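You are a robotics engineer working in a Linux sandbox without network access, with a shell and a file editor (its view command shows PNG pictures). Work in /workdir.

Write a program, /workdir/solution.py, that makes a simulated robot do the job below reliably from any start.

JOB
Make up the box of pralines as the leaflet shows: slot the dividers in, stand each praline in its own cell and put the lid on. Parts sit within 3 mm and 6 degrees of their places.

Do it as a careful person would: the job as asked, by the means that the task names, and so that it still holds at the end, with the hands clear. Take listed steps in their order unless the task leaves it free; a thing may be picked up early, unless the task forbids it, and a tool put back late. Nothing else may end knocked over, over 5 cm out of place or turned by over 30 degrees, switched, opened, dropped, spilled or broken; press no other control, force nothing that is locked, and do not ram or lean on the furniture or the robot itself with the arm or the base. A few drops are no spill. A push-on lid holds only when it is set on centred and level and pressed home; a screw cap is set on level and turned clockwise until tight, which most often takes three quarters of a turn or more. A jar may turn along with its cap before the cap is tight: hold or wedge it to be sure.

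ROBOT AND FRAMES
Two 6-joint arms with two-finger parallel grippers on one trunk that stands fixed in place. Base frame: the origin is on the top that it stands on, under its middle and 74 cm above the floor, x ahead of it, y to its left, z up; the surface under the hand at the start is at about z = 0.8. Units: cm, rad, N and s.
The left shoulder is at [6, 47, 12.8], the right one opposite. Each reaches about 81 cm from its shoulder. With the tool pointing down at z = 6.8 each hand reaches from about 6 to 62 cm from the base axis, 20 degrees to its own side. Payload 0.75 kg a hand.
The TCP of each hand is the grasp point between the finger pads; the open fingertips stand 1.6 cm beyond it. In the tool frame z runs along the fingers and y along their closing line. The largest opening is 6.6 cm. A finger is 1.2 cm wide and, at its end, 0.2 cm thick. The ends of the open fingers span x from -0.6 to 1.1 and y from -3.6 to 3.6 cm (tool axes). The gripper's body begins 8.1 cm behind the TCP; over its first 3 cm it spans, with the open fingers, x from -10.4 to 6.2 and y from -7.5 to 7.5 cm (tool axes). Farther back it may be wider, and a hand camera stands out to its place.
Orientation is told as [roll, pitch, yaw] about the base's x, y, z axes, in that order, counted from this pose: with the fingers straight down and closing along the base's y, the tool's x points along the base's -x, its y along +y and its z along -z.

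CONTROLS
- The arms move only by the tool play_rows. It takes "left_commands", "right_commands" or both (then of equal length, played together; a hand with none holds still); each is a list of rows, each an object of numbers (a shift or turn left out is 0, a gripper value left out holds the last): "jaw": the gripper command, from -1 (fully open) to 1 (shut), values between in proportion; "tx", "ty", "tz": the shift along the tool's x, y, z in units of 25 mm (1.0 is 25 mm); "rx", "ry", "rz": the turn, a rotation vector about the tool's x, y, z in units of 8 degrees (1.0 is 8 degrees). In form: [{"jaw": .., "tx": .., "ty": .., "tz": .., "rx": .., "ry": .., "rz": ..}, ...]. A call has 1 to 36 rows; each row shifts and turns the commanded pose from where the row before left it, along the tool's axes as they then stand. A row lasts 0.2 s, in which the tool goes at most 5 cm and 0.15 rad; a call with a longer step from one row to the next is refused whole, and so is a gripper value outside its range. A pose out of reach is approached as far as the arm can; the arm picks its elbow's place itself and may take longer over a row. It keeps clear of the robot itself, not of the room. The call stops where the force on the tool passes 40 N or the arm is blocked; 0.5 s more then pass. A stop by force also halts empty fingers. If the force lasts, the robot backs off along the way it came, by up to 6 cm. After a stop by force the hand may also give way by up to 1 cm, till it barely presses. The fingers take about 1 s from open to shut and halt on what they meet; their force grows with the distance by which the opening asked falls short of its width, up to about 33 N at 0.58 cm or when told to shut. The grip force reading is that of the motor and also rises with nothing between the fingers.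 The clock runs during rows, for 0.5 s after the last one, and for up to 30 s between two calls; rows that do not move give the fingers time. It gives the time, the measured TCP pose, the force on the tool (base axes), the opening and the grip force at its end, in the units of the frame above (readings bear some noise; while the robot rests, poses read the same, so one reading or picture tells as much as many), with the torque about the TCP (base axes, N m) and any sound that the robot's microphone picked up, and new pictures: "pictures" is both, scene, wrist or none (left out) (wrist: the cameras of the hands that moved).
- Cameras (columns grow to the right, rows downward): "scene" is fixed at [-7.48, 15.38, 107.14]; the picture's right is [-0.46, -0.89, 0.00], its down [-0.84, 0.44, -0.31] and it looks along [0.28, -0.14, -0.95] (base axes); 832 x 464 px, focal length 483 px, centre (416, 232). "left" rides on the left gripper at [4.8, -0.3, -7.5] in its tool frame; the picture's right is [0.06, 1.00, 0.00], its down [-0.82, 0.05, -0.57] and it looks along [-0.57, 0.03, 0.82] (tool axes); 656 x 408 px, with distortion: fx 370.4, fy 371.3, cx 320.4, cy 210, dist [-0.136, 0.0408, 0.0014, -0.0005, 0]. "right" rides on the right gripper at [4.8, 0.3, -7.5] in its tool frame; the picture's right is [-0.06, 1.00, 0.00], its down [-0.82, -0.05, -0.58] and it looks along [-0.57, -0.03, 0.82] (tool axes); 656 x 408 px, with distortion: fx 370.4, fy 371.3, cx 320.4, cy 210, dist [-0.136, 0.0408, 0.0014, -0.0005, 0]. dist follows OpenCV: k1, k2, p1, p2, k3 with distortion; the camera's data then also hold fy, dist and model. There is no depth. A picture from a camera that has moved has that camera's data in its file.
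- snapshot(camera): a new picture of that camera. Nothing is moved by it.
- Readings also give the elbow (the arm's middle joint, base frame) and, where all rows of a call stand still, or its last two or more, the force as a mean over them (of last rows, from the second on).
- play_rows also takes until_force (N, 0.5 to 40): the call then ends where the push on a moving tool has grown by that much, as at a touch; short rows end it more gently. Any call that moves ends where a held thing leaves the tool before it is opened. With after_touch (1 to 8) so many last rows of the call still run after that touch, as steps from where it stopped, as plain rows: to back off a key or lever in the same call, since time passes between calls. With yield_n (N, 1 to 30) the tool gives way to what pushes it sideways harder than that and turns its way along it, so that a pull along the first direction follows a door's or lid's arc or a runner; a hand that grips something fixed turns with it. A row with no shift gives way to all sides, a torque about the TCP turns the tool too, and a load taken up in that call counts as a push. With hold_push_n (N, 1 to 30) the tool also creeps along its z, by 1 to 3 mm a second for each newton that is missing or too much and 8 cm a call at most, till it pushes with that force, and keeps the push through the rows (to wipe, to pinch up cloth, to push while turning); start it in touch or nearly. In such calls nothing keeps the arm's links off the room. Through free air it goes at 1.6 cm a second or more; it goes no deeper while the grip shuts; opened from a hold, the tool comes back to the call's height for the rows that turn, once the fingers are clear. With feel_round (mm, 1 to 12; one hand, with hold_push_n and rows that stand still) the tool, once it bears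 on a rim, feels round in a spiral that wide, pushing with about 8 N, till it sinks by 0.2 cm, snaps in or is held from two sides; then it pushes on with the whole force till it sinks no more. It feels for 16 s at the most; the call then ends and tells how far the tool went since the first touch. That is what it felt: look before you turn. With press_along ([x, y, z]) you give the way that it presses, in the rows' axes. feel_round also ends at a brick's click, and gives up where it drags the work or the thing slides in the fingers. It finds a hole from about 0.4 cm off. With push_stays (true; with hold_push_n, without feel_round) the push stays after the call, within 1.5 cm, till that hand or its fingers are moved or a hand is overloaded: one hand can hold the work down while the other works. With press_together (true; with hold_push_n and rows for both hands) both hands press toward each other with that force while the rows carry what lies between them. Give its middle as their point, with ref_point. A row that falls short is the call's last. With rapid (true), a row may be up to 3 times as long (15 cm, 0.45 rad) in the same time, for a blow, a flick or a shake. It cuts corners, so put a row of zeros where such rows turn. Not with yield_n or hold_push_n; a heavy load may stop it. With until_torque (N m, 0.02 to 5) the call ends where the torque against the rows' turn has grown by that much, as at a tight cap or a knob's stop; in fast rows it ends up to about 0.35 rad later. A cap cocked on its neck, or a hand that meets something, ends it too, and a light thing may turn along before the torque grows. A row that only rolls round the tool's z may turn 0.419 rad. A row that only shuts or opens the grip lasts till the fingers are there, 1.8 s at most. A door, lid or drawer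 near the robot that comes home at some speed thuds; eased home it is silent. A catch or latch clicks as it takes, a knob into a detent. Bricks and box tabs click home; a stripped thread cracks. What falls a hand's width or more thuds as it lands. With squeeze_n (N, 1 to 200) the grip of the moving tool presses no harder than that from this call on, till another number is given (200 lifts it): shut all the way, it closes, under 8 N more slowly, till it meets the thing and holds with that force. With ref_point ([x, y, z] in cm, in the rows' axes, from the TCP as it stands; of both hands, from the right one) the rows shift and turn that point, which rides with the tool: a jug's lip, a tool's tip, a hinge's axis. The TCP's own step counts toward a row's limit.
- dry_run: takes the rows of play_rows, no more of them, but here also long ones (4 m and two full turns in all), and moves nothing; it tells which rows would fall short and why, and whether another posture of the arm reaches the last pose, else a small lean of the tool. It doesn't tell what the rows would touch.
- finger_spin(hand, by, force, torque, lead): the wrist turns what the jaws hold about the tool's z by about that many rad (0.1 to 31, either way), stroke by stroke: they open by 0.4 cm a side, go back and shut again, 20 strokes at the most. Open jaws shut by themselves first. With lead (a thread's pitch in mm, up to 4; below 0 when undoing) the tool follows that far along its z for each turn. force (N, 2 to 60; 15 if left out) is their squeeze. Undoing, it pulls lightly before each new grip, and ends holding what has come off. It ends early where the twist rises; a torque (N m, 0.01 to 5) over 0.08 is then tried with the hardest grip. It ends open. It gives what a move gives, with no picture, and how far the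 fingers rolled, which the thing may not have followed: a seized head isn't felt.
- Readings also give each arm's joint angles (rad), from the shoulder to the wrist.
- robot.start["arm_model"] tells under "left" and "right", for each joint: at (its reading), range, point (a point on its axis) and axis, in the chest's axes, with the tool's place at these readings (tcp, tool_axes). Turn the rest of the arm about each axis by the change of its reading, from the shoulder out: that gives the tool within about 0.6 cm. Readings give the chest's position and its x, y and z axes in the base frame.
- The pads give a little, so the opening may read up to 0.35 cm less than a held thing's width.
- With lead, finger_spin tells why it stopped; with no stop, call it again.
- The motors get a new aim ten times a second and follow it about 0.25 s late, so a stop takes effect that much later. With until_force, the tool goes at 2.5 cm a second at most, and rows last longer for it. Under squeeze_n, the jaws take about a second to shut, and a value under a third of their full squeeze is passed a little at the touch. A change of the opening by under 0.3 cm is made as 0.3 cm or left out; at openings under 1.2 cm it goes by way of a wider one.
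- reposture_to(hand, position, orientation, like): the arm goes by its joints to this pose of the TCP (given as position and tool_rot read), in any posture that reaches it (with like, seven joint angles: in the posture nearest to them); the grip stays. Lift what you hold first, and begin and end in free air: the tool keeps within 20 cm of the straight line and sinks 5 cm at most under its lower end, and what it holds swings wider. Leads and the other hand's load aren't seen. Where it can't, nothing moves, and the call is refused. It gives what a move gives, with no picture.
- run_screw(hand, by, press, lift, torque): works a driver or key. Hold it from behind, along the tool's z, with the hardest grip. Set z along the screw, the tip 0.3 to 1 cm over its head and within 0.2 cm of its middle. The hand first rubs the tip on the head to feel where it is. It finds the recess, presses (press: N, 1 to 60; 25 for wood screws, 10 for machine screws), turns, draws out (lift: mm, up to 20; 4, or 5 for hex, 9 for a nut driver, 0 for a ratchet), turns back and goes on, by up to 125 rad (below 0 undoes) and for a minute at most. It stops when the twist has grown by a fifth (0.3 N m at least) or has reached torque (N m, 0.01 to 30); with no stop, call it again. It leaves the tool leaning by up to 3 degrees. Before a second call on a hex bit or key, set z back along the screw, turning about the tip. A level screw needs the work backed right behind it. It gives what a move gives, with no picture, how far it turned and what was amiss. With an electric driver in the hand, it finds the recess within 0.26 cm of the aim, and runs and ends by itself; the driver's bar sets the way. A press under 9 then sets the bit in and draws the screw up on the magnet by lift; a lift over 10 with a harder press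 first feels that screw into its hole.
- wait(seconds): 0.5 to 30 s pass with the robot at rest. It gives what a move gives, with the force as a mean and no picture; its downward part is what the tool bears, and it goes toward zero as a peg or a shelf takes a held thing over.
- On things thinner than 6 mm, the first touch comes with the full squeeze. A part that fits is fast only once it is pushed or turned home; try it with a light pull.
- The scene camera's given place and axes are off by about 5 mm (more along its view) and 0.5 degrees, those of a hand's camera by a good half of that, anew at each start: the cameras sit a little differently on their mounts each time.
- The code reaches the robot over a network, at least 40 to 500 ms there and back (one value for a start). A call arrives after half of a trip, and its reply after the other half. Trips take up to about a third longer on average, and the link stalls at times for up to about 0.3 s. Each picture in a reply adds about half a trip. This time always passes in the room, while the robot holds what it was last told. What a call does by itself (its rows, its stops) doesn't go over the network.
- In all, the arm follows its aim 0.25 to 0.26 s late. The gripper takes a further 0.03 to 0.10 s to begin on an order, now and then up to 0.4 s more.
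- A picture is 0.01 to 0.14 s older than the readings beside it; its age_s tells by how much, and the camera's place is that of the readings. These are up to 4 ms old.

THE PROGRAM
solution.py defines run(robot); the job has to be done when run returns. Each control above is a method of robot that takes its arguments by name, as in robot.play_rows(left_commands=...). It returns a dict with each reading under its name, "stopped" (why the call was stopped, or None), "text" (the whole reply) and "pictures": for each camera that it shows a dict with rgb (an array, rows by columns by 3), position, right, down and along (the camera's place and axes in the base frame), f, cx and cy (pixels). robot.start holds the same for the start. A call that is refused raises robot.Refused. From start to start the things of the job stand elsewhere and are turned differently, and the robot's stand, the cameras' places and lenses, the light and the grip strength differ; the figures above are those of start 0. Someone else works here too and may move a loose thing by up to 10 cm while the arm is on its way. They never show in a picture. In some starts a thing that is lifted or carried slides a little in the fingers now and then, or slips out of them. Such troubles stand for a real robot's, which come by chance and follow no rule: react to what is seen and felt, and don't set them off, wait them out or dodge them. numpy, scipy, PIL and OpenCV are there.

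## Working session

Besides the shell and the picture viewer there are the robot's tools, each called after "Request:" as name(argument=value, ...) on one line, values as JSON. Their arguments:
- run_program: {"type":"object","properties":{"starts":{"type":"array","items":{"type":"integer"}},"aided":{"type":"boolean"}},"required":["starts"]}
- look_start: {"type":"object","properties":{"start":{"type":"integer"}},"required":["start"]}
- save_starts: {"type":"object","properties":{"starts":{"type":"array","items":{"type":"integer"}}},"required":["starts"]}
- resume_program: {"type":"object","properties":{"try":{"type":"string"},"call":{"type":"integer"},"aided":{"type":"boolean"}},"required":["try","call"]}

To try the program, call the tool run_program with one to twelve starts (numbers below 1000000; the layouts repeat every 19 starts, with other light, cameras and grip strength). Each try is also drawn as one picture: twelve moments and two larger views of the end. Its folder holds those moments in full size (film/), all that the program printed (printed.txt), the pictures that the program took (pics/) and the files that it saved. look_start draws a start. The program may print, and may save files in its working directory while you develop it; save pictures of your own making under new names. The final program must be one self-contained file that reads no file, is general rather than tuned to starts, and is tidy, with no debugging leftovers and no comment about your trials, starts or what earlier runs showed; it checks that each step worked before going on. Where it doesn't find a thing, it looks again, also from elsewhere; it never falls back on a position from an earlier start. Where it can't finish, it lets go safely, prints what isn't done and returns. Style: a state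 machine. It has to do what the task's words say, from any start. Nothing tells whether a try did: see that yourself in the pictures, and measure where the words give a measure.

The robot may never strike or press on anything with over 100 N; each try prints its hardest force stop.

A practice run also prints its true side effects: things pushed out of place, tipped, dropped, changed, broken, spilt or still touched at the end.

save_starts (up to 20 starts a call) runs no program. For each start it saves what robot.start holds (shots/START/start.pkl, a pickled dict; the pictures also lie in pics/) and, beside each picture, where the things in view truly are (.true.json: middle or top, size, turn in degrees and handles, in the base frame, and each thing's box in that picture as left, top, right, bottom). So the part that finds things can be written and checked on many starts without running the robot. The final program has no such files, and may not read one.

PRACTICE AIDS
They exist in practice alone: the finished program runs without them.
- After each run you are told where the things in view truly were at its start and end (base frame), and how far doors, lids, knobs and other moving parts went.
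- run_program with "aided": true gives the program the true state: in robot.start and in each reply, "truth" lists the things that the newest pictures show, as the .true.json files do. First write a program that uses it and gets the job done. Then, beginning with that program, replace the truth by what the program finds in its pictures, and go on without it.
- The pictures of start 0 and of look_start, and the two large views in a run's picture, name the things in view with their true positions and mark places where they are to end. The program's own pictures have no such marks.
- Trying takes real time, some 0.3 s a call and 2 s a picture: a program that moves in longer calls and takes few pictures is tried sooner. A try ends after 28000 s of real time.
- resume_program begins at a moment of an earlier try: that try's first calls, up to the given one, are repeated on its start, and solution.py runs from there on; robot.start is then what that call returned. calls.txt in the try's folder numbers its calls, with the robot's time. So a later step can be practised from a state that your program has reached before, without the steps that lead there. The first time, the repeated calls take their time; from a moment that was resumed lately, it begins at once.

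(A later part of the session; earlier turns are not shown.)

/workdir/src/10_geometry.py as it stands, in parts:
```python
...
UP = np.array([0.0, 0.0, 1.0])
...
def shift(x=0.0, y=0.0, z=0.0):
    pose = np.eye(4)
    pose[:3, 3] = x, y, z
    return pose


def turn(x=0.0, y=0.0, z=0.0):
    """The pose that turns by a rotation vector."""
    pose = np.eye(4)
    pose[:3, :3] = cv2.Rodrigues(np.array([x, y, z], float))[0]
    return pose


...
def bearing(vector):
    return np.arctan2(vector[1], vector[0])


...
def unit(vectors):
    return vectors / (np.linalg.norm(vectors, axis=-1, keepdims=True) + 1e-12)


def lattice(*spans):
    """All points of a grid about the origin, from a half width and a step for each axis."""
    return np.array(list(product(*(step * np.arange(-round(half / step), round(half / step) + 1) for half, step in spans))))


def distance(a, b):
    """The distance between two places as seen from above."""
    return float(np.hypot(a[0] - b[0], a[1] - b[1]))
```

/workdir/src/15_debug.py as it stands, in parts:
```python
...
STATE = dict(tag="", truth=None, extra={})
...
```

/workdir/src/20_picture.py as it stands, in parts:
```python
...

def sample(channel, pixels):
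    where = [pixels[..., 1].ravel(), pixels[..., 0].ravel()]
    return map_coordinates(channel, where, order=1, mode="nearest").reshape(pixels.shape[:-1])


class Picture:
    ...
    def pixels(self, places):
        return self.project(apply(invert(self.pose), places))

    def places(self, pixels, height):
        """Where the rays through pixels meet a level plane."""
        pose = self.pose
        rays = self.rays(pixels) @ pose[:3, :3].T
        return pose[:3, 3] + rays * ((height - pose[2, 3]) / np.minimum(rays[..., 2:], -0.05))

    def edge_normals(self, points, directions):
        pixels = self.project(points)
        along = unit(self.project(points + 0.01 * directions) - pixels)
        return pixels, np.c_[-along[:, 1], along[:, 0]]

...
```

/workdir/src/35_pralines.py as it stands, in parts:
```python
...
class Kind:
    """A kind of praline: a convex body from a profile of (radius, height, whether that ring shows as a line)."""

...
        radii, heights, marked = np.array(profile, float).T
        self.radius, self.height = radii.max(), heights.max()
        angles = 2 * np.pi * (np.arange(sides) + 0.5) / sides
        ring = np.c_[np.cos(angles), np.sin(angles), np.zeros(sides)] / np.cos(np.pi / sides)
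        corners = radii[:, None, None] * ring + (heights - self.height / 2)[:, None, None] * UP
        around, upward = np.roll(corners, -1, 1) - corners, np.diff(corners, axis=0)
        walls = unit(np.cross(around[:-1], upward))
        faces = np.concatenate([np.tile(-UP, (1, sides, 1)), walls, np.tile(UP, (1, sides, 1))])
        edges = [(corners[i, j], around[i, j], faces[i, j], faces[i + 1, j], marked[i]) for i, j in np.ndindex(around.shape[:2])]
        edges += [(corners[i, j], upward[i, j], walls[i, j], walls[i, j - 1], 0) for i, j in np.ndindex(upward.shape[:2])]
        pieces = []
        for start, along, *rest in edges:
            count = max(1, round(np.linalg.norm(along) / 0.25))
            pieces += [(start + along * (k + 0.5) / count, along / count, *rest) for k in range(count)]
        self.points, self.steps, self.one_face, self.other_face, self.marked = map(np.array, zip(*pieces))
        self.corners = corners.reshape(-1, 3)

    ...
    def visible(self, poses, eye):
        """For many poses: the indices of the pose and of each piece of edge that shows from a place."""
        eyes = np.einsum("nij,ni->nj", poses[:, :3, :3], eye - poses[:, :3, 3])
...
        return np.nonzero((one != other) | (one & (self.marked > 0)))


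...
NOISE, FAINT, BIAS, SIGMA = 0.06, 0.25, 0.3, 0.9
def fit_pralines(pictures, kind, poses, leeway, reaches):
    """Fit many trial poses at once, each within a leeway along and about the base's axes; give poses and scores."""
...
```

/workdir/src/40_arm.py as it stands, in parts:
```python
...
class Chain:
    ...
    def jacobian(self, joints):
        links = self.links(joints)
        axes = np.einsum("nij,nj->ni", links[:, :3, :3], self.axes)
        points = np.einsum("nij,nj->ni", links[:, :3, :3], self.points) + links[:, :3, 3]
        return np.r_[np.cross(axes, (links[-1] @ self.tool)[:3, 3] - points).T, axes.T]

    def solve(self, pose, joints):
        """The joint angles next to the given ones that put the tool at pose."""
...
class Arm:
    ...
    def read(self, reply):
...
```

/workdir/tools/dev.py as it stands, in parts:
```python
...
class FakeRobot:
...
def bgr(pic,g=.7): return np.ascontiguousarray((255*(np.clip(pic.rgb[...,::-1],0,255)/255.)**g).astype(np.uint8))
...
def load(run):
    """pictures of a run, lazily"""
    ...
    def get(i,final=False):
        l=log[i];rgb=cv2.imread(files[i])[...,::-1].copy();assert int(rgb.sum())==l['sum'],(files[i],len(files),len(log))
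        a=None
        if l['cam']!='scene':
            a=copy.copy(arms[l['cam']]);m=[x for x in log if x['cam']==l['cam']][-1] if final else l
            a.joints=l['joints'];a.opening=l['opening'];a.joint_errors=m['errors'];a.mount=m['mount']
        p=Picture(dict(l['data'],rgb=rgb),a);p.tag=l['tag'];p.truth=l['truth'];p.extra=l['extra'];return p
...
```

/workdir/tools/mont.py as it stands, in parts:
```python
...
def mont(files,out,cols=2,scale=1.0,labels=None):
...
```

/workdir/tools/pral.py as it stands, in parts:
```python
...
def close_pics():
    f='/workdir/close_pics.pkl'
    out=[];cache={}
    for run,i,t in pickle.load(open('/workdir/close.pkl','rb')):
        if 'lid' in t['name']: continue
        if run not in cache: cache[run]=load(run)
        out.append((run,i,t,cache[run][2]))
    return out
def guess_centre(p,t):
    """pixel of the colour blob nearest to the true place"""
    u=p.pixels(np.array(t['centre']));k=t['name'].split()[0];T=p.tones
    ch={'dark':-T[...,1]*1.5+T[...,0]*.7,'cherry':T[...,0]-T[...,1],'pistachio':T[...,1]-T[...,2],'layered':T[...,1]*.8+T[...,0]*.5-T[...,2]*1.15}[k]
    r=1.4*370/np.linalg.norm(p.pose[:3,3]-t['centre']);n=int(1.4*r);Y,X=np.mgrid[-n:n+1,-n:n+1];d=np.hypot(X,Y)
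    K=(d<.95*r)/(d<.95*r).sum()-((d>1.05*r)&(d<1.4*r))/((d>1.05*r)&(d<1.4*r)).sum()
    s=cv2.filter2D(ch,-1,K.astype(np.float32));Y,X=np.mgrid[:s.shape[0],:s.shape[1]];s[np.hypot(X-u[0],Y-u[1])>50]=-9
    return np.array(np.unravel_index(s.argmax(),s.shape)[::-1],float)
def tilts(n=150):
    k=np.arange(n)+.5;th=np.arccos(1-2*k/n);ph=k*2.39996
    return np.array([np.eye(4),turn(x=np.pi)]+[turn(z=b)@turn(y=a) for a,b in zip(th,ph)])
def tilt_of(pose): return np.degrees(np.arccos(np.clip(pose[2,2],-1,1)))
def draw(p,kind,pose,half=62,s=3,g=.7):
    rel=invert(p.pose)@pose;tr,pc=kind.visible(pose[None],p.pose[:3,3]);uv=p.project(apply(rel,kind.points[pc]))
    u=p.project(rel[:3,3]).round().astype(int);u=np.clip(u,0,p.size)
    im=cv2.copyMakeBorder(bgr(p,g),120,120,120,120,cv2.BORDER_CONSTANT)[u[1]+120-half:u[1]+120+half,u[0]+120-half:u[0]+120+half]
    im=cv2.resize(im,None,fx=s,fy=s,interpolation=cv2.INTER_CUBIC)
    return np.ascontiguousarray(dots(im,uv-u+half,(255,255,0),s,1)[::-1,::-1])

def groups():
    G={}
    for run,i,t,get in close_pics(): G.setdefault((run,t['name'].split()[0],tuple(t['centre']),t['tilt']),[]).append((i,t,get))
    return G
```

View /workdir/v/a.png

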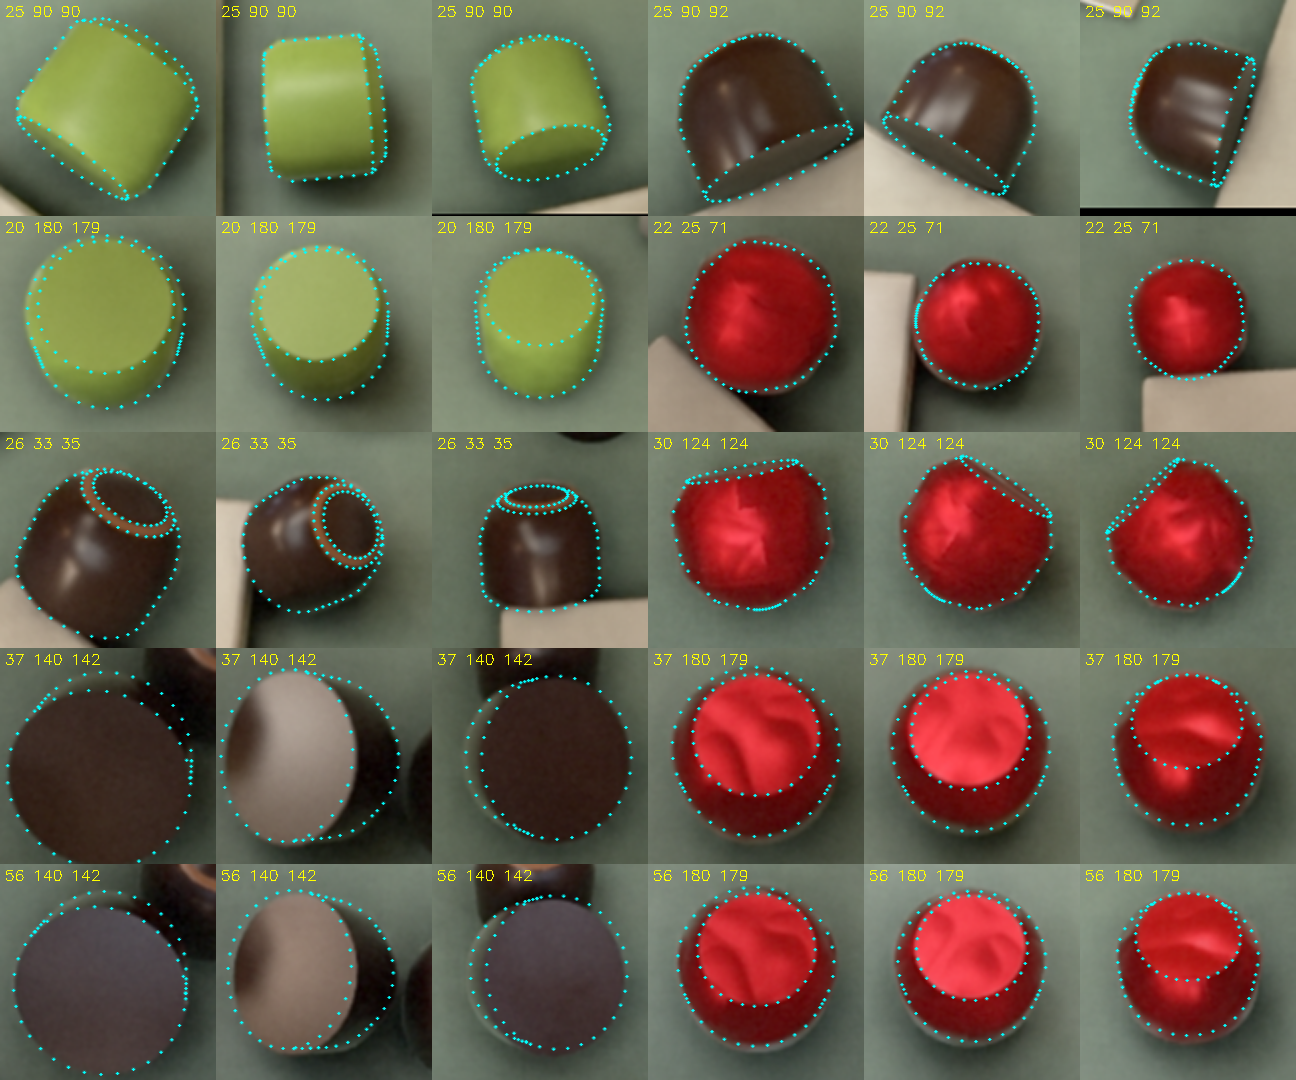

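```bash
cd /workdir && python - <<'E'
p='/workdir/src/35_pralines.py';s=open(p).read()
s=s.replace('''        one, other = (eyes @ face.T > (face * self.points).sum(1) for face in (self.one_face, self.other_face))
''','''        glance = self.gloss * np.linalg.norm(eyes, axis=1, keepdims=True)
        one, other = (eyes @ face.T > (face * self.points).sum(1) + glance for face in (self.one_face, self.other_face))
''').replace("def __init__(self, name, sides, profile):\n        self.name, self.round = name, sides > 4","def __init__(self, name, sides, profile, gloss=0.0):\n        self.name, self.round, self.gloss = name, sides > 4, gloss")
open(p,'w').write(s)
E
cat > t28.py <<'E'
exec(open('tools/pral.py').read())
g=float(sys.argv[1]);NOISE,FAINT=.25,.5
data=[]
for (run,name,c,tilt),v in groups().items():
    if name!='cherry' or (len(v)<3 and v[0][0]%3): continue
    pics=[get(i,True) for i,t,get in v];t=v[0][1]
    c0=np.median([p.places(guess_centre(p,t),c[2]) for p in pics],0)
    data.append([pics,tilt,c0,None,run])
prof=np.array([(1.0,0,1),(1.4,.58,0),(1.36,1.4,0),(.95,2.12,0),(.35,2.48,0)]);moves=[]
for a in range(len(prof)):
    for b in (0,1):
        if (a,b)==(0,1):continue
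        m=np.zeros(prof.shape);m[a,b]=1;moves.append(m)
moves+=[prof*[1,0,0]/1.4,prof*[0,1,0]/2.3,prof*[1,1,0]/2]
def init(kind):
    for d in data:
        pics,tilt,c=d[:3]
        R=np.array([turn(z=a)@turn(y=np.radians(tilt)) for a in (np.arange(0,6.28,.15) if tilt%180 else [0])])
        P,S=fit_pralines(pics,kind,shift(*c)@R,(1,1,.05,.005,.005,.005),(8,6,4,3,2));d[3]=P[S.argmax()];d[3][2,3]=c[2]
def total(prof):
    kind=Kind('cherry',32,prof,g)
    return sum(fit_pralines(pics,kind,pose[None],(1,1,.05,.005,.005,.005),(3,3))[1][0]*len(pics)*(3 if tilt==124 else .5 if tilt==180 else 1) for pics,tilt,c,pose,run in data)
for step in(.06,.12,.03,.06,.02):
    init(Kind('cherry',32,prof,g));best=total(prof)
    for m in moves*2:
        for sg in(1,-1):
            while True:
                q=prof+sg*step*m
                v=total(q) if q[:,0].min()>0 and (np.diff(q[:,1])>0).all() else -9
                if v>best:best,prof=v,q
                else:break
print(g,round(best,1),prof.round(2).tolist(),flush=True)
kind=Kind('cherry',32,prof,g);ims=[];labs=[]
for pics,tilt,c,pose,run in data:
    if len(pics)<3:continue
    P,S=fit_pralines(pics[:3],kind,shift(*c)@tilts(200),(1,1,.1,.05,.05,.05),(8,6,4,3,2,2))
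    ok=P[:,:3,2]@pose[:3,2]>np.cos(.2);far=P[:,:3,2]@pose[:3,2]<np.cos(.6);r=np.where(far,S,-9).argmax()
    print(f"  {run[-2:]} {tilt}: true {S[ok].max():.2f} rival {S[r]:.2f} @{tilt_of(P[r]):.0f}",end=';')
    if tilt==124 or (tilt==0 and len(ims)<6):
        for p in pics: ims.append(draw(p,kind,P[np.where(ok,S,-9).argmax()],48,3));labs.append(f"{run[-2:]} {tilt}")
mont(ims,f'v/g{g}.png',cols=6,scale=.9,labels=labs)
print()
E
(python t28.py 0 >o1; python t28.py 0.2 >o3) & (python t28.py 0.1 >o2; python t28.py 0.3 >o4); wait; cat o1 o2 o3 o4
```

```text
0.0 162.2 [[1.0, 0.0, 1.0], [1.34, 0.67, 0.0], [1.38, 1.35, 0.0], [1.01, 2.09, 0.0], [0.1, 2.48, 0.0]]
  22 25: true 2.05 rival 2.48 @45;  30 0: true 3.44 rival 3.03 @37;  30 0: true 3.31 rival 2.96 @39;  30 124: true 2.68 rival 1.61 @12;  30 0: true 2.51 rival 2.41 @39;  37 0: true 3.31 rival 3.02 @36;  37 0: true 3.03 rival 2.38 @41;  37 180: true 3.28 rival 1.99 @1;  37 0: true 3.36 rival 2.77 @40;  56 0: true 3.59 rival 3.31 @36;  56 0: true 3.33 rival 2.76 @38;  56 180: true 3.68 rival 2.50 @67;  56 0: true 3.21 rival 2.70 @35;
0.1 145.3 [[0.99, 0.0, 1.0], [1.35, 0.65, 0.0], [1.37, 1.35, 0.0], [0.98, 2.14, 0.0], [0.07, 2.5, 0.0]]
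  22 25: true 2.00 rival 2.30 @68;  30 0: true 2.93 rival 2.64 @41;  30 0: true 2.79 rival 2.43 @37;  30 124: true 2.54 rival 1.38 @12;  30 0: true 2.16 rival 2.30 @43;  37 0: true 2.77 rival 2.64 @35;  37 0: true 2.66 rival 2.12 @38;  37 180: true 3.55 rival 1.93 @29;  37 0: true 2.68 rival 2.43 @35;  56 0: true 2.99 rival 2.93 @35;  56 0: true 2.83 rival 2.52 @36;  56 180: true 3.97 rival 2.21 @97;  56 0: true 2.55 rival 2.45 @36;
0.2 116.6 [[1.01, 0.0, 1.0], [1.41, 0.92, 0.0], [1.37, 1.41, 0.0], [1.02, 2.08, 0.0], [0.41, 2.44, 0.0]]
  22 25: true 1.86 rival 1.92 @44;  30 0: true 2.55 rival 1.92 @50;  30 0: true 2.35 rival 1.96 @35;  30 124: true 1.21 rival 1.18 @68;  30 0: true 1.93 rival 1.97 @36;  37 0: true 2.33 rival 2.26 @35;  37 0: true 1.78 rival 1.66 @58;  37 180: true 3.73 rival 1.95 @2;  37 0: true 2.18 rival 1.92 @62;  56 0: true 2.41 rival 2.50 @35;  56 0: true 2.35 rival 2.07 @36;  56 180: true 4.24 rival 2.27 @4;  56 0: true 2.14 rival 1.87 @63;
0.3 94.7 [[1.01, 0.0, 1.0], [1.43, 0.54, 0.0], [1.36, 1.75, 0.0], [0.95, 2.19, 0.0], [0.2, 2.57, 0.0]]
  22 25: true 1.60 rival 1.83 @25;  30 0: true 2.10 rival 1.90 @36;  30 0: true 1.94 rival 1.81 @36;  30 124: true 2.21 rival 1.10 @57;  30 0: true 1.40 rival 1.72 @39;  37 0: true 2.32 rival 1.49 @38;  37 0: true 1.88 rival 0.98 @71;  37 180: true 2.55 rival 1.57 @2;  37 0: true 2.16 rival 1.49 @58;  56 0: true 2.53 rival 1.83 @37;  56 0: true 2.12 rival 1.33 @72;  56 180: true 3.06 rival 2.02 @2;  56 0: true 2.19 rival 1.77 @37;
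```

```bash
cd /workdir && cat > t29.py <<'E'
exec(open('tools/pral.py').read())
rows={}
for run,i,t,get in close_pics():
    p=get(i,True);u=guess_centre(p,t);k=t['name'].split()[0]
    if t['tilt']==140: u=p.pixels(np.array(t['centre'])+[-.1,-.4,.4])
    r=1.4*370/np.linalg.norm(p.pose[:3,3]-t['centre']);Y,X=np.mgrid[:408,:656];d=np.hypot(X-u[0],Y-u[1])
    f=lambda m:np.log(np.median(p.rgb[m&(p.clear>0)],0)+4)
    c=f(d<.6*r);rows.setdefault(k+('140' if t['tilt']==140 else ''),[]).append((c[0]-c[1],c[1]-c[2],c[1]))
    c=f((d>1.4*r)&(d<1.8*r));rows.setdefault('marble' if t['centre'][2]>2.3 else 'table',[]).append((c[0]-c[1],c[1]-c[2],c[1]))
for k,v in rows.items(): print(k,len(v));print(np.percentile(v,[0,5,50,95,100],0).T)
# chroma pictures of a few survey views
ims=[]
for run,i in [('016_start25',25),('017_start37',25),('016_start36',24)]:
    st,log,get=load(run);p=get(i,True);T=np.log(p.rgb+4)
    ims.append(np.ascontiguousarray(bgr(p,.8)[::-1,::-1]))
    for ch in (T[...,1]-T[...,2],T[...,1]-T[...,2]+.25*(T[...,1]-5)):
        ims.append(np.ascontiguousarray(cv2.applyColorMap(np.clip((ch+.1)*400,0,255).astype(np.uint8),cv2.COLORMAP_VIRIDIS)[::-1,::-1]))
mont(ims,'v/a.png',cols=3,scale=.75)
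E
python t29.py
```

```text
cherry 64
[[ 1.86  2.13  2.4   2.53  2.55]
 [-0.27 -0.24 -0.13  0.01  0.06]
 [ 2.21  2.25  2.63  3.17  3.58]]
table 134
[[-0.16 -0.15 -0.12 -0.07 -0.05]
 [ 0.14  0.15  0.22  0.27  0.31]
 [ 3.92  4.21  4.48  4.75  4.87]]
layered 36
[[0.09 0.1  0.14 0.18 0.19]
 [0.23 0.24 0.29 0.33 0.35]
 [4.9  4.92 5.12 5.29 5.32]]
marble 30
[[-0.12 -0.    0.11  0.16  0.17]
 [ 0.09  0.1   0.18  0.23  0.24]
 [ 4.53  4.55  4.86  5.15  5.2 ]]
pistachio 20
[[-0.17 -0.17 -0.13 -0.11 -0.11]
 [ 0.73  0.83  0.98  1.12  1.13]
 [ 4.59  4.6   4.87  5.03  5.04]]
dark 34
[[0.28 0.32 0.44 0.51 0.61]
 [0.13 0.17 0.27 0.4  0.43]
 [2.72 2.94 3.33 3.71 3.9 ]]
dark140 10
[[ 0.14  0.15  0.22  0.52  0.6 ]
 [-0.08 -0.07  0.08  0.24  0.24]
 [ 2.78  2.92  3.79  4.57  4.68]]
```

View /workdir/v/a.png

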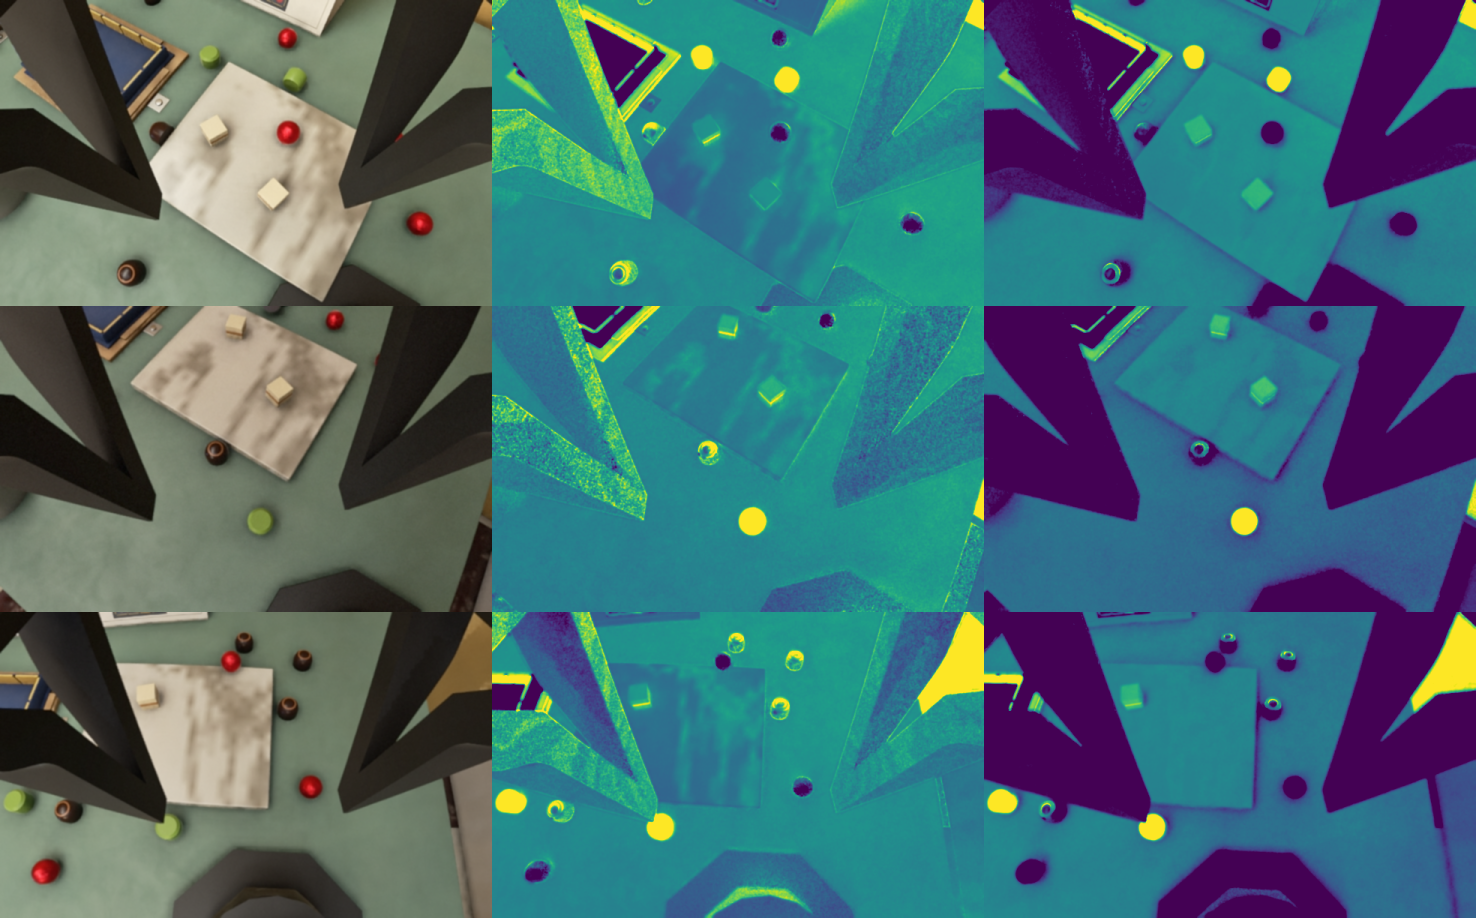

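```bash
cd /workdir && cat > src/35_pralines.py <<'E'
# ---------------------------------------------------------------- pralines

SLAB = 1.4  # the height of the marble slab


class Kind:
    """A kind of praline: a convex body from a profile of (radius, height, whether that ring shows as a line).

    mix is the blend of log red, green and blue in which it stands out by contrast at least, and colours
    bounds its log ratios of red to green and of green to blue. Steps in tone under faint count for little.
    """

    def __init__(self, name, sides, profile, grip_height, mix, contrast, colours, faint):
        self.name, self.round, self.grip_height = name, sides > 4, grip_height
        self.mix, self.contrast, self.colours, self.faint = np.float32(mix), contrast, np.array(colours), faint
        radii, heights, marked = np.array(profile, float).T
        self.radius, self.height = radii.max(), heights.max()
        angles = 2 * np.pi * (np.arange(sides) + 0.5) / sides
        ring = np.c_[np.cos(angles), np.sin(angles), np.zeros(sides)] / np.cos(np.pi / sides)
        corners = radii[:, None, None] * ring + (heights - self.height / 2)[:, None, None] * UP
        around, upward = np.roll(corners, -1, 1) - corners, np.diff(corners, axis=0)
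        walls = unit(np.cross(around[:-1], upward))
        faces = np.concatenate([np.tile(-UP, (1, sides, 1)), walls, np.tile(UP, (1, sides, 1))])
        edges = [(corners[i, j], around[i, j], faces[i, j], faces[i + 1, j], marked[i]) for i, j in np.ndindex(around.shape[:2])]
        edges += [(corners[i, j], upward[i, j], walls[i, j], walls[i, j - 1], 0) for i, j in np.ndindex(upward.shape[:2])]
        pieces = []
        for start, along, *rest in edges:
            count = max(1, round(np.linalg.norm(along) / 0.25))
            pieces += [(start + along * (k + 0.5) / count, along / count, *rest) for k in range(count)]
        self.points, self.steps, self.one_face, self.other_face, self.marked = map(np.array, zip(*pieces))
        self.corners = corners.reshape(-1, 3)

    def attitudes(self):
        """Turns that cover all the ways it may lie, upright ones first."""
        if self.round:
            spiral = [(2.4 * k, np.arccos(1 - k / 60)) for k in range(121)]
        else:
            spiral = [(yaw, tilt) for tilt in (0, np.pi / 2) for yaw in np.arange(0, np.pi / 2 + tilt, np.pi / 22)]
        return np.array([turn(z=yaw) @ turn(y=tilt) for yaw, tilt in spiral])

    def rest_height(self, pose):
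        """How high the middle is over the lowest point."""
        return -(self.corners @ pose[2, :3]).min()

    def visible(self, poses, eye):
        """For many poses: the indices of the pose and of each piece of edge that shows from a place."""
        eyes = np.einsum("nij,ni->nj", poses[:, :3, :3], eye - poses[:, :3, 3])
        one, other = (eyes @ face.T > (face * self.points).sum(1) for face in (self.one_face, self.other_face))
        return np.nonzero((one != other) | (one & (self.marked > 0)))

    def has_colour(self, logs):
        ratios = -np.diff(logs, axis=-1)
        return ((ratios > self.colours[:, 0]) & (ratios < self.colours[:, 1])).all(-1)


DARK = Kind("dark", 32, [(1.39, 0, 1), (1.38, 1.25, 0), (1.18, 1.79, 0), (0.92, 2.09, 1), (0.73, 2.18, 1), (0.46, 2.27, 0)],
            1.05, (1, -1.7, 0), 0.3, [(0.08, 0.95), (-0.25, 0.7)], 0.3)
CHERRY = Kind("cherry", 32, [(1.0, 0, 1), (1.35, 0.63, 0), (1.38, 1.35, 0), (0.98, 2.1, 0), (0.25, 2.46, 0)],
              1.1, (1, -1, 0), 0.6, [(1.1, 4), (-0.6, 0.4)], 0.7)
PISTACHIO = Kind("pistachio", 32, [(1.17, 0, 1), (1.38, 0.27, 0), (1.38, 1.96, 1), (1.09, 2.25, 1)],
                 1.4, (-1, 2, -1), 0.2, [(-0.4, 0), (0.5, 1.6)], 0.2)
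LAYERED = Kind("layered", 4, [(1.17, 0, 1), (1.17, 0.85, 1), (1.17, 1.43, 1), (1.17, 2.28, 1)],
               1.3, (0.3, 1, -1.02), 0.05, [(0, 0.3), (0.13, 0.52)], 0.25)
KINDS = [DARK, CHERRY, PISTACHIO, LAYERED]


def spot_pralines(picture, kinds, height=1.6):
    """Kind, place and strength of each blob that has a praline's size and colour."""
    logs, seen = picture.from_above(height)
    logs = np.log(logs + 4)
    middles, blur = cv2.GaussianBlur(logs, (0, 0), 0.45 / MAP_STEP), 0.75 / MAP_STEP
    seen = cv2.erode(seen.astype(np.uint8), np.ones((3, 3), np.uint8))
    ring = [np.round(2.4 / MAP_STEP * np.array([np.cos(a), np.sin(a)])).astype(int) for a in np.arange(10) * np.pi / 5]
    for kind in kinds:
        outer = np.where(seen, middles @ kind.mix, 99)
        inner = np.where(seen, cv2.GaussianBlur(logs @ kind.mix, (0, 0), blur), -99).astype(np.float32)
        peaks = np.argwhere((inner == cv2.dilate(inner, np.ones((9, 9), np.uint8))) & (seen > 0) & kind.has_colour(middles))
        for peak in peaks:
            around = np.sort(outer[tuple(np.clip(peak + ring, 0, np.array(seen.shape) - 1).T)])
            strength = (inner[tuple(peak)] - around[-4]) / kind.contrast
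            if strength > 1:
                yield kind, MAP[tuple(peak)] + height * UP, strength


def colour_steps(picture, pixels, normals, reach, faint):
    """The offset of the nearest clear step in colour along each normal, and how clear it is (0 to 1)."""
    steps = np.arange(-reach - 2, reach + 2.1, dtype=np.float32)
    where = pixels.astype(np.float32)[:, None] + steps[:, None] * normals.astype(np.float32)[:, None]
    profile = np.concatenate([cv2.remap(picture.tones, part, None, cv2.INTER_LINEAR, borderMode=cv2.BORDER_REPLICATE)
                              for part in np.array_split(where, len(where) // 30000 + 1)])
    change = profile[:, 2:] - profile[:, :-2]
    rise = np.sqrt(np.einsum("nsc,nsc->ns", change, change))
    before, peak, after = rise[:, :-2], rise[:, 1:-1], rise[:, 2:]
    clarity = (peak >= after) * (peak > before) * np.maximum(peak - 0.35 * faint, 0) / (peak + 0.7 * faint)
    best = np.arange(len(pixels)), (clarity * np.exp(-0.5 * (steps[2:-2] / reach) ** 2)).argmax(1)
    vertex = 0.5 * (before[best] - after[best]) / np.minimum(before[best] - 2 * peak[best] + after[best], -1e-6)
    return steps[2:-2][best[1]] + np.clip(vertex, -0.5, 0.5), clarity[best]


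def by_trial(trials, parts):
    """Rows of values sorted into one line for each trial, filled up with zeros."""
    tables = []
    for trial, part in zip(trials, parts):
        column = np.arange(len(trial)) - np.searchsorted(trial, trial)
        tables.append(np.zeros((trial[-1] + 1, column.max() + 1) + part.shape[1:]))
        tables[-1][trial, column] = part
    return np.concatenate(tables, 1)


def fit_pralines(pictures, kind, poses, leeway, reaches=(8, 8, 6, 4, 3, 2)):
    """Fit many trial poses at once, each within a leeway along and about the base's axes; give poses and scores."""
    poses, count = np.array(poses), len(pictures)
    prior = np.diag(np.r_[leeway, np.full(3 * count, 0.07)] ** -2)
    moved = np.zeros((len(poses), len(prior)))
    for reach in reaches:
        trials, views = [], []
        for k, picture in enumerate(pictures):
            camera, own = picture.pose, slice(6 + 3 * k, 9 + 3 * k)
            trial, piece = kind.visible(poses, camera[:3, 3])
            arms, steps = (np.einsum("nij,nj->ni", poses[trial, :3, :3], part[piece]) for part in (kind.points, kind.steps))
            rays = arms + poses[trial, :3, 3] + moved[trial, own] - camera[:3, 3]
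            seen = rays @ camera[:3, :3]
            pixels, normals = picture.edge_normals(seen, steps @ camera[:3, :3])
            across = np.cross(unit(rays), steps)
            jacobian = np.zeros((len(trial), len(prior)))
            jacobian[:, :3] = jacobian[:, own] = unit(across) * picture.focal[0] / seen[:, 2:]
            jacobian[:, 3:6] = np.cross(arms, jacobian[:, :3])
            length = np.linalg.norm(across, axis=1) * sample(picture.clear, pixels)
            trials.append(trial)
            views.append((jacobian, length, *colour_steps(picture, pixels, normals, reach, kind.faint)))
        jacobian, length, misses, clarity = (by_trial(trials, parts) for parts in zip(*views))
        left = misses
        for _ in range(2):
            weighted = (jacobian * (4 * length * clarity / (1 + (left / (0.35 * reach)) ** 2))[..., None]).swapaxes(1, 2)
            change = np.linalg.solve(weighted @ jacobian + prior, weighted @ misses[..., None] - (moved @ prior)[..., None])
            left = misses - (jacobian @ change)[..., 0]
        moved += change[..., 0]
        poses[:, :3, :3] = Rotation.from_rotvec(change[:, 3:6, 0]).as_matrix() @ poses[:, :3, :3]
        poses[:, :3, 3] += change[:, :3, 0]
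    return poses, (length * (clarity * np.exp(-0.5 * (left / 0.9) ** 2) - 0.3)).sum(1) / count


def tilt_of(pose):
    return np.arccos(np.clip(pose[..., 2, 2], -1, 1))


def search_praline(pictures, kind, places):
    """The pose and score of the praline that lies near one of some places; in doubt it stands upright."""
    attitudes, leeway = kind.attitudes(), (1, 1, 0.25, 0.06, 0.06, 0.1)
    starts = [shift(*(place + offset)) for place in places for offset in lattice((0.4, 0.4), (0.4, 0.4), (0, 1))]
    poses, scores = fit_pralines(pictures, kind, np.concatenate([start @ attitudes[::12 if kind.round else 2] for start in starts]), leeway)
    poses = np.r_[poses[np.argsort(-scores)[:10]], shift(*poses[scores.argmax(), :3, 3]) @ attitudes]
    poses, scores = fit_pralines(pictures, kind, poses, leeway)
    best = poses[np.argsort(-scores)[:8]]
    level = [shift(*pose[:3, 3]) @ turn(z=bearing(pose[:3, 0] + pose[:3, 2])) for pose in best]
    jitter = [shift(*offset) for offset in np.r_[np.zeros((1, 3)), 0.15 * np.eye(3), -0.15 * np.eye(3)]]
    results = [fit_pralines(pictures, kind, [step @ pose for pose in group for step in jitter], (1, 1, 0.25, lean, lean, 0.1), (5, 4, 3, 2))
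               for group, lean in ((level, 0.002), (best, 0.06))]
    STATE["rival"] = results[0][1].max(), results[1][1].max(), np.degrees(tilt_of(results[1][0][results[1][1].argmax()]))  #D
    poses, scores = results[int(results[1][1].max() > results[0][1].max() + 0.6)]
    return poses[scores.argmax()], scores.max()
E
python - <<'E'
p='/workdir/src/20_picture.py';s=open(p).read()
s=s.replace('''

def sample(channel''','''
MAP_STEP = 0.25
MAP = np.stack(np.meshgrid(np.arange(-10, 70, MAP_STEP), np.arange(-66, 66, MAP_STEP), 0, indexing="ij"), -1)[:, :, 0]


def sample(channel''',1)
s=s.replace('''    def edge_normals(self''','''    def from_above(self, height):
        """The picture drawn on the map of the table at a height, and where it shows that."""
        pixels = self.pixels(MAP + height * UP).astype(np.float32)
        return cv2.remap(self.rgb, pixels, None, cv2.INTER_LINEAR), cv2.remap(self.clear, pixels, None, cv2.INTER_LINEAR) > 0.5

    def edge_normals(self''',1)
open(p,'w').write(s)
p='/workdir/tools/pral.py';s=open(p).read()
s=s.replace("def tilt_of(pose): return np.degrees(np.arccos(np.clip(pose[2,2],-1,1)))\n","def deg(pose): return int(round(np.degrees(tilt_of(pose))))\n")
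s+='''
def all_truth(st,log):
    T={}
    for l in [dict(truth=st.get('truth'))]+log:
        for t in l['truth'] or []:
            if 'divider' not in t['name']: T[t['name'],round(t['centre'][0]),round(t['centre'][1])]=t
    return list(T.values())
RUNS=['016_start25','016_start20','016_start22','016_start26','016_start36','017_start30','017_start37','017_start56']
'''
open(p,'w').write(s)
E
cat > t30.py <<'E'
exec(open('tools/pral.py').read())
for run in RUNS:
    st,log,get=load(run);T=[t for t in all_truth(st,log) if 'lid' not in t['name']];hits={id(t):[] for t in T};false=[]
    t0=time.time()
    for i in [i for i,l in enumerate(log) if l['tag']=='survey'][:11]:
        for kind,pl,s in spot_pralines(get(i,True),KINDS):
            t=min(T,key=lambda t:distance(t['centre'],pl)+9*(not t['name'].startswith(kind.name)))
            if distance(t['centre'],pl)<2.2 and t['name'].startswith(kind.name): hits[id(t)].append(round(float(s),1))
            else: false.append(f"{kind.name[:4]}({pl[0]:.0f},{pl[1]:.0f}){s:.1f}")
    print(run,round(time.time()-t0,1),' '.join(f"{t['name'][:4]}{hits[id(t)]}" for t in sorted(T,key=lambda t:t['name'])).replace(', ',','));print('    FALSE',' '.join(sorted(false)))
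E
python t30.py
```

```text
016_start25 0.5 cher[3.1,3.2] cher[3.1,3.0] cher[2.9,3.1] cher[2.8,2.8] dark[5.1,4.1,5.0,4.8,4.1] dark[4.2] dark[2.6,3.9] dark[3.8,3.1,4.1] laye[2.8,2.0] pist[3.3,1.9,3.7,3.3] pist[2.9,2.8,3.4]
    FALSE cher(58,2)1.1 cher(60,8)1.2 cher(60,9)1.2 cher(61,6)1.3 dark(15,-8)1.6 dark(16,-8)1.1 dark(16,8)2.5 dark(17,8)2.7 dark(20,-23)1.0 dark(25,8)2.1 dark(28,-1)1.0 dark(28,5)1.1 dark(45,-18)1.2 dark(46,-10)1.4 dark(46,-17)1.5 dark(47,-12)1.4 dark(47,-14)1.3 dark(47,-20)1.2 dark(47,2)1.5 dark(47,4)1.7 dark(48,-10)2.1 dark(48,6)1.8 dark(49,11)2.0 dark(49,8)2.0 dark(50,-12)2.4 dark(50,-15)2.1 laye(12,-1)2.5 laye(12,-1)2.5 laye(12,-9)4.1 laye(12,5)2.4 laye(12,8)3.4 laye(13,-10)4.3 laye(13,10)5.1 laye(16,9)4.2 laye(20,-11)2.4 laye(20,-11)2.9 laye(21,-10)2.2 laye(21,-21)2.0 laye(24,-10)1.9 laye(27,10)4.3 laye(28,-10)2.8 laye(28,-10)3.2 laye(28,-10)3.6 laye(28,-11)2.5 laye(28,10)4.4 laye(28,9)3.4 laye(29,-2)2.1 laye(29,-2)2.4 laye(29,0)2.9 laye(29,2)1.6 laye(29,2)2.0 laye(29,2)2.3 laye(29,5)2.7 laye(58,-18)1.6 laye(58,-4)2.1 laye(59,-7)3.2 laye(60,-0)1.4 laye(60,1)1.0 laye(60,4)1.1 pist(46,8)1.2 pist(49,4)1.7 pist(49,7)1.4
016_start20 0.5 cher[2.9,2.8] cher[3.2,3.1] cher[3.0] cher[3.1,3.0,3.1,3.2] dark[4.0,4.0] dark[3.9] dark[4.0] dark[3.9,3.6] laye[3.3] pist[3.5] pist[2.5,2.9]
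    FALSE cher(57,1)1.0 cher(59,8)1.1 cher(60,9)1.1 cher(61,6)1.2 dark(15,-8)2.5 dark(15,7)2.5 dark(16,7)1.4 dark(26,6)1.2 dark(26,8)1.7 dark(27,-7)1.4 dark(27,0)1.0 dark(28,2)1.0 dark(28,5)1.0 dark(28,6)1.1 dark(3,-24)1.5 dark(31,-26)1.5 dark(32,-41)4.1 dark(34,-3)4.5 dark(45,-18)1.2 dark(46,-10)1.2 dark(46,-16)1.7 dark(47,-12)1.6 dark(47,-14)1.3 dark(47,-20)1.2 dark(47,2)1.4 dark(47,4)1.5 dark(48,-10)2.3 dark(49,8)1.9 dark(50,-12)2.5 dark(50,-15)2.4 dark(50,12)2.4 laye(12,-3)2.6 laye(12,-4)2.9 laye(12,-6)2.5 laye(12,-9)4.0 laye(12,4)2.4 laye(12,8)3.7 laye(15,-8)3.3 laye(32,-27)4.6 laye(32,-27)4.7 laye(32,-27)4.8 laye(32,-27)5.0 laye(32,-28)5.0 laye(44,-13)1.2 laye(47,7)1.6 laye(56,6)2.0 laye(58,-17)1.5 laye(58,-4)2.3 laye(60,-7)2.8 laye(61,0)1.7 pist(37,-25)2.9
016_start22 0.5 cher[3.2,3.3] cher[3.0,2.4,3.1,3.1,3.1,2.8] cher[3.1,3.2] cher[3.1,3.0,3.1,3.1] dark[4.0,3.8] dark[3.9,4.5] dark[4.9,3.9] dark[4.4,4.0,4.0] laye[4.3,4.1,3.6,3.5] pist[3.5] pist[3.6,3.1]
    FALSE dark(-8,16)1.3 dark(14,-47)1.1 dark(19,-55)3.1 dark(19,2)1.7 dark(21,2)1.1 dark(22,-55)1.7 dark(26,3)2.0 dark(27,18)1.4 dark(27,3)1.1 dark(30,18)1.0 dark(30,2)1.0 dark(31,31)1.3 dark(34,-18)1.4 dark(35,-18)2.3 dark(55,-4)2.0 dark(56,-5)2.4 dark(57,20)1.5 dark(58,-4)1.6 dark(58,14)1.1 dark(60,18)1.5 dark(60,20)2.1 dark(70,20)1.1 laye(24,0)1.2 laye(24,13)1.6 laye(24,8)2.3 laye(31,-0)3.0 laye(32,21)2.3 laye(34,-16)2.6 laye(35,-16)2.5 laye(35,0)3.1 laye(36,-16)2.8 laye(53,-3)1.3 laye(56,-2)1.9 laye(70,30)1.0
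016_start26 0.5 cher[3.0,3.2] cher[2.4,3.2,3.3,3.2] cher[3.1,2.9] cher[2.9,3.0] dark[3.6,3.8] dark[4.0,3.8,3.7] dark[3.5,4.5,2.6] dark[4.0,4.2,4.0] laye[4.7,5.1,4.4] laye[4.7,3.7,3.6,3.9] pist[3.5,3.4] pist[2.9,4.1]
    FALSE dark(17,-55)2.9 dark(19,-55)2.7 dark(22,-55)2.3 dark(26,18)1.5 dark(26,3)1.2 dark(28,2)1.3 dark(29,3)1.2 dark(30,2)1.1 dark(30,34)1.1 dark(56,-6)2.1 dark(56,-6)2.5 dark(56,19)1.6 dark(57,14)1.1 dark(58,-2)1.3 dark(58,-4)1.8 dark(59,17)1.5 dark(59,19)2.0 dark(60,-4)2.3 laye(22,14)2.9 laye(22,8)3.4 laye(23,20)5.3 laye(23,9)2.1 laye(24,1)3.2 laye(26,1)3.7 laye(28,20)4.4 laye(31,21)2.2 laye(32,1)3.4 laye(32,20)3.5 laye(38,21)4.6 laye(53,-2)1.1 laye(57,17)2.3 laye(57,18)1.5 laye(60,12)3.5 pist(39,-14)1.2 pist(56,-2)1.3 pist(60,-1)1.3 pist(60,15)1.7
016_start36 0.5 cher[3.0,3.1] cher[3.0,2.9,3.1] cher[3.2,3.2] cher[2.9,2.7,2.9] dark[3.6] dark[2.7,3.2,3.7] dark[3.8,4.5] dark[3.9] laye[2.6,2.5,1.0,3.0] pist[2.4,3.3] pist[3.0,2.9]
    FALSE dark(28,3)1.6 dark(33,-26)1.0 dark(33,-26)1.1 dark(35,-31)1.1 dark(36,-12)1.2 dark(36,-29)1.1 dark(36,3)1.2 dark(51,-2)1.6 dark(51,-6)1.3 dark(52,-6)1.5 dark(53,-6)1.7 dark(54,-21)1.4 dark(54,-3)1.4 dark(54,0)1.3 dark(55,-25)1.6 dark(55,-27)1.5 dark(57,-21)2.0 dark(63,-6)1.2 laye(22,0)2.9 laye(23,-1)2.5 laye(23,-15)2.0 laye(23,-6)2.1 laye(23,-9)2.4 laye(23,-9)3.3 laye(23,4)4.1 laye(23,5)5.6 laye(24,-14)3.5 laye(24,5)3.9 laye(32,-15)2.4 laye(32,-16)2.4 laye(33,-24)2.0 laye(34,-24)2.5 laye(34,-25)1.9 laye(34,-25)2.7 laye(35,-15)2.1 laye(38,-15)4.3 laye(39,-15)4.0 laye(42,28)1.0 laye(57,-23)1.2 laye(64,-5)1.3 laye(66,-15)2.7 laye(70,-18)1.8 pist(58,-25)1.4
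017_start30 0.5 cher[3.1,3.1] cher[3.2,3.3] cher[2.9,3.0,3.1] cher[3.2,3.2] dark[4.1,4.1] dark[3.5,4.3,4.1] dark[3.7,4.6,4.0] dark[3.7,3.2,4.8,3.8] laye[4.6,5.5,5.1] laye[5.3,4.2,4.3] pist[3.4,3.5] pist[3.6,3.6,3.3]
    FALSE cher(70,19)1.1 dark(19,-55)2.0 dark(25,10)1.0 dark(26,3)1.5 dark(27,2)1.4 dark(30,33)1.1 dark(36,3)1.2 dark(38,16)1.0 dark(41,8)3.1 dark(55,-7)2.0 dark(56,-6)2.1 dark(56,-6)2.5 dark(56,18)1.3 dark(57,13)1.2 dark(58,-4)1.7 dark(58,-6)1.2 dark(58,2)1.5 dark(59,16)1.0 dark(59,19)1.7 dark(60,3)2.0 laye(13,-45)1.3 laye(22,12)1.8 laye(22,7)2.8 laye(23,0)1.1 laye(23,1)3.7 laye(31,-0)2.8 laye(31,21)2.3 laye(32,-8)1.2 laye(32,-8)1.2 laye(52,-5)1.2 laye(55,-3)2.1 laye(70,21)1.8 laye(70,29)1.2 pist(60,-1)1.4
017_start37 0.5 cher[3.2,3.2,3.3] cher[3.1,3.2] cher[3.4,3.0,3.0] cher[3.0,3.0,3.0,3.1] dark[4.1] dark[2.5,4.1] dark[3.5] dark[4.1,3.1,4.1] laye[4.0,2.9,3.5] laye[3.3,2.9,3.0] pist[3.4] pist[2.4,3.3]
    FALSE dark(16,-55)1.6 dark(26,18)1.8 dark(26,3)1.1 dark(30,-26)1.2 dark(30,-26)1.9 dark(31,30)1.5 dark(37,-15)1.3 dark(37,-16)1.0 dark(54,-16)2.3 dark(55,4)1.1 dark(55,5)1.3 dark(55,9)1.3 dark(56,-10)1.5 dark(56,-16)1.5 dark(56,10)1.1 dark(56,2)1.0 dark(57,3)1.4 dark(58,7)1.9 dark(59,-9)2.5 dark(59,9)1.6 dark(60,9)1.8 dark(67,-20)1.0 laye(12,46)1.3 laye(23,9)2.3 laye(28,-1)3.1 laye(31,-1)2.5 laye(32,20)2.3 laye(59,-12)2.0 laye(61,-14)2.7 pist(54,-13)1.3 pist(59,-14)1.5 pist(61,-16)1.4
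017_start56 0.5 cher[3.3,3.3,3.4] cher[3.1,3.3] cher[3.3,2.9,3.1] cher[2.8,2.9,3.1,3.1] dark[3.6] dark[3.8] dark[3.8,2.9,4.3] dark[3.3,4.3] laye[3.6,2.4,3.0] laye[2.8,2.1,2.9] pist[3.2,3.6] pist[2.4,3.1]
    FALSE dark(-8,16)2.4 dark(18,-55)1.9 dark(26,18)1.2 dark(26,2)1.9 dark(28,2)1.0 dark(30,-26)1.2 dark(30,-26)2.0 dark(31,30)1.1 dark(34,2)1.0 dark(36,-15)1.5 dark(54,4)1.6 dark(55,5)1.4 dark(56,-10)1.4 dark(56,-16)1.4 dark(57,-11)1.6 dark(57,3)1.4 dark(58,7)1.5 dark(59,-9)2.3 dark(59,9)1.7 dark(60,-11)2.3 dark(60,9)1.6 laye(22,13)3.0 laye(22,8)3.6 laye(23,0)2.5 laye(23,0)5.3 laye(23,1)4.6 laye(23,12)1.8 laye(23,9)2.3 laye(23,9)2.5 laye(24,0)1.6 laye(24,20)5.2 laye(26,19)3.7 laye(28,-1)3.1 laye(31,-1)2.6 laye(31,0)3.8 laye(32,-1)2.9 laye(32,19)2.6 laye(32,20)2.4 laye(38,-0)4.0 laye(38,-1)4.9 laye(38,12)3.4 laye(38,20)4.6 laye(38,5)2.3 laye(38,8)1.6 laye(38,8)2.8 laye(39,20)4.2 laye(56,7)2.4 laye(56,8)3.0 laye(58,3)3.2 laye(59,-11)1.4 laye(60,-13)2.8
```

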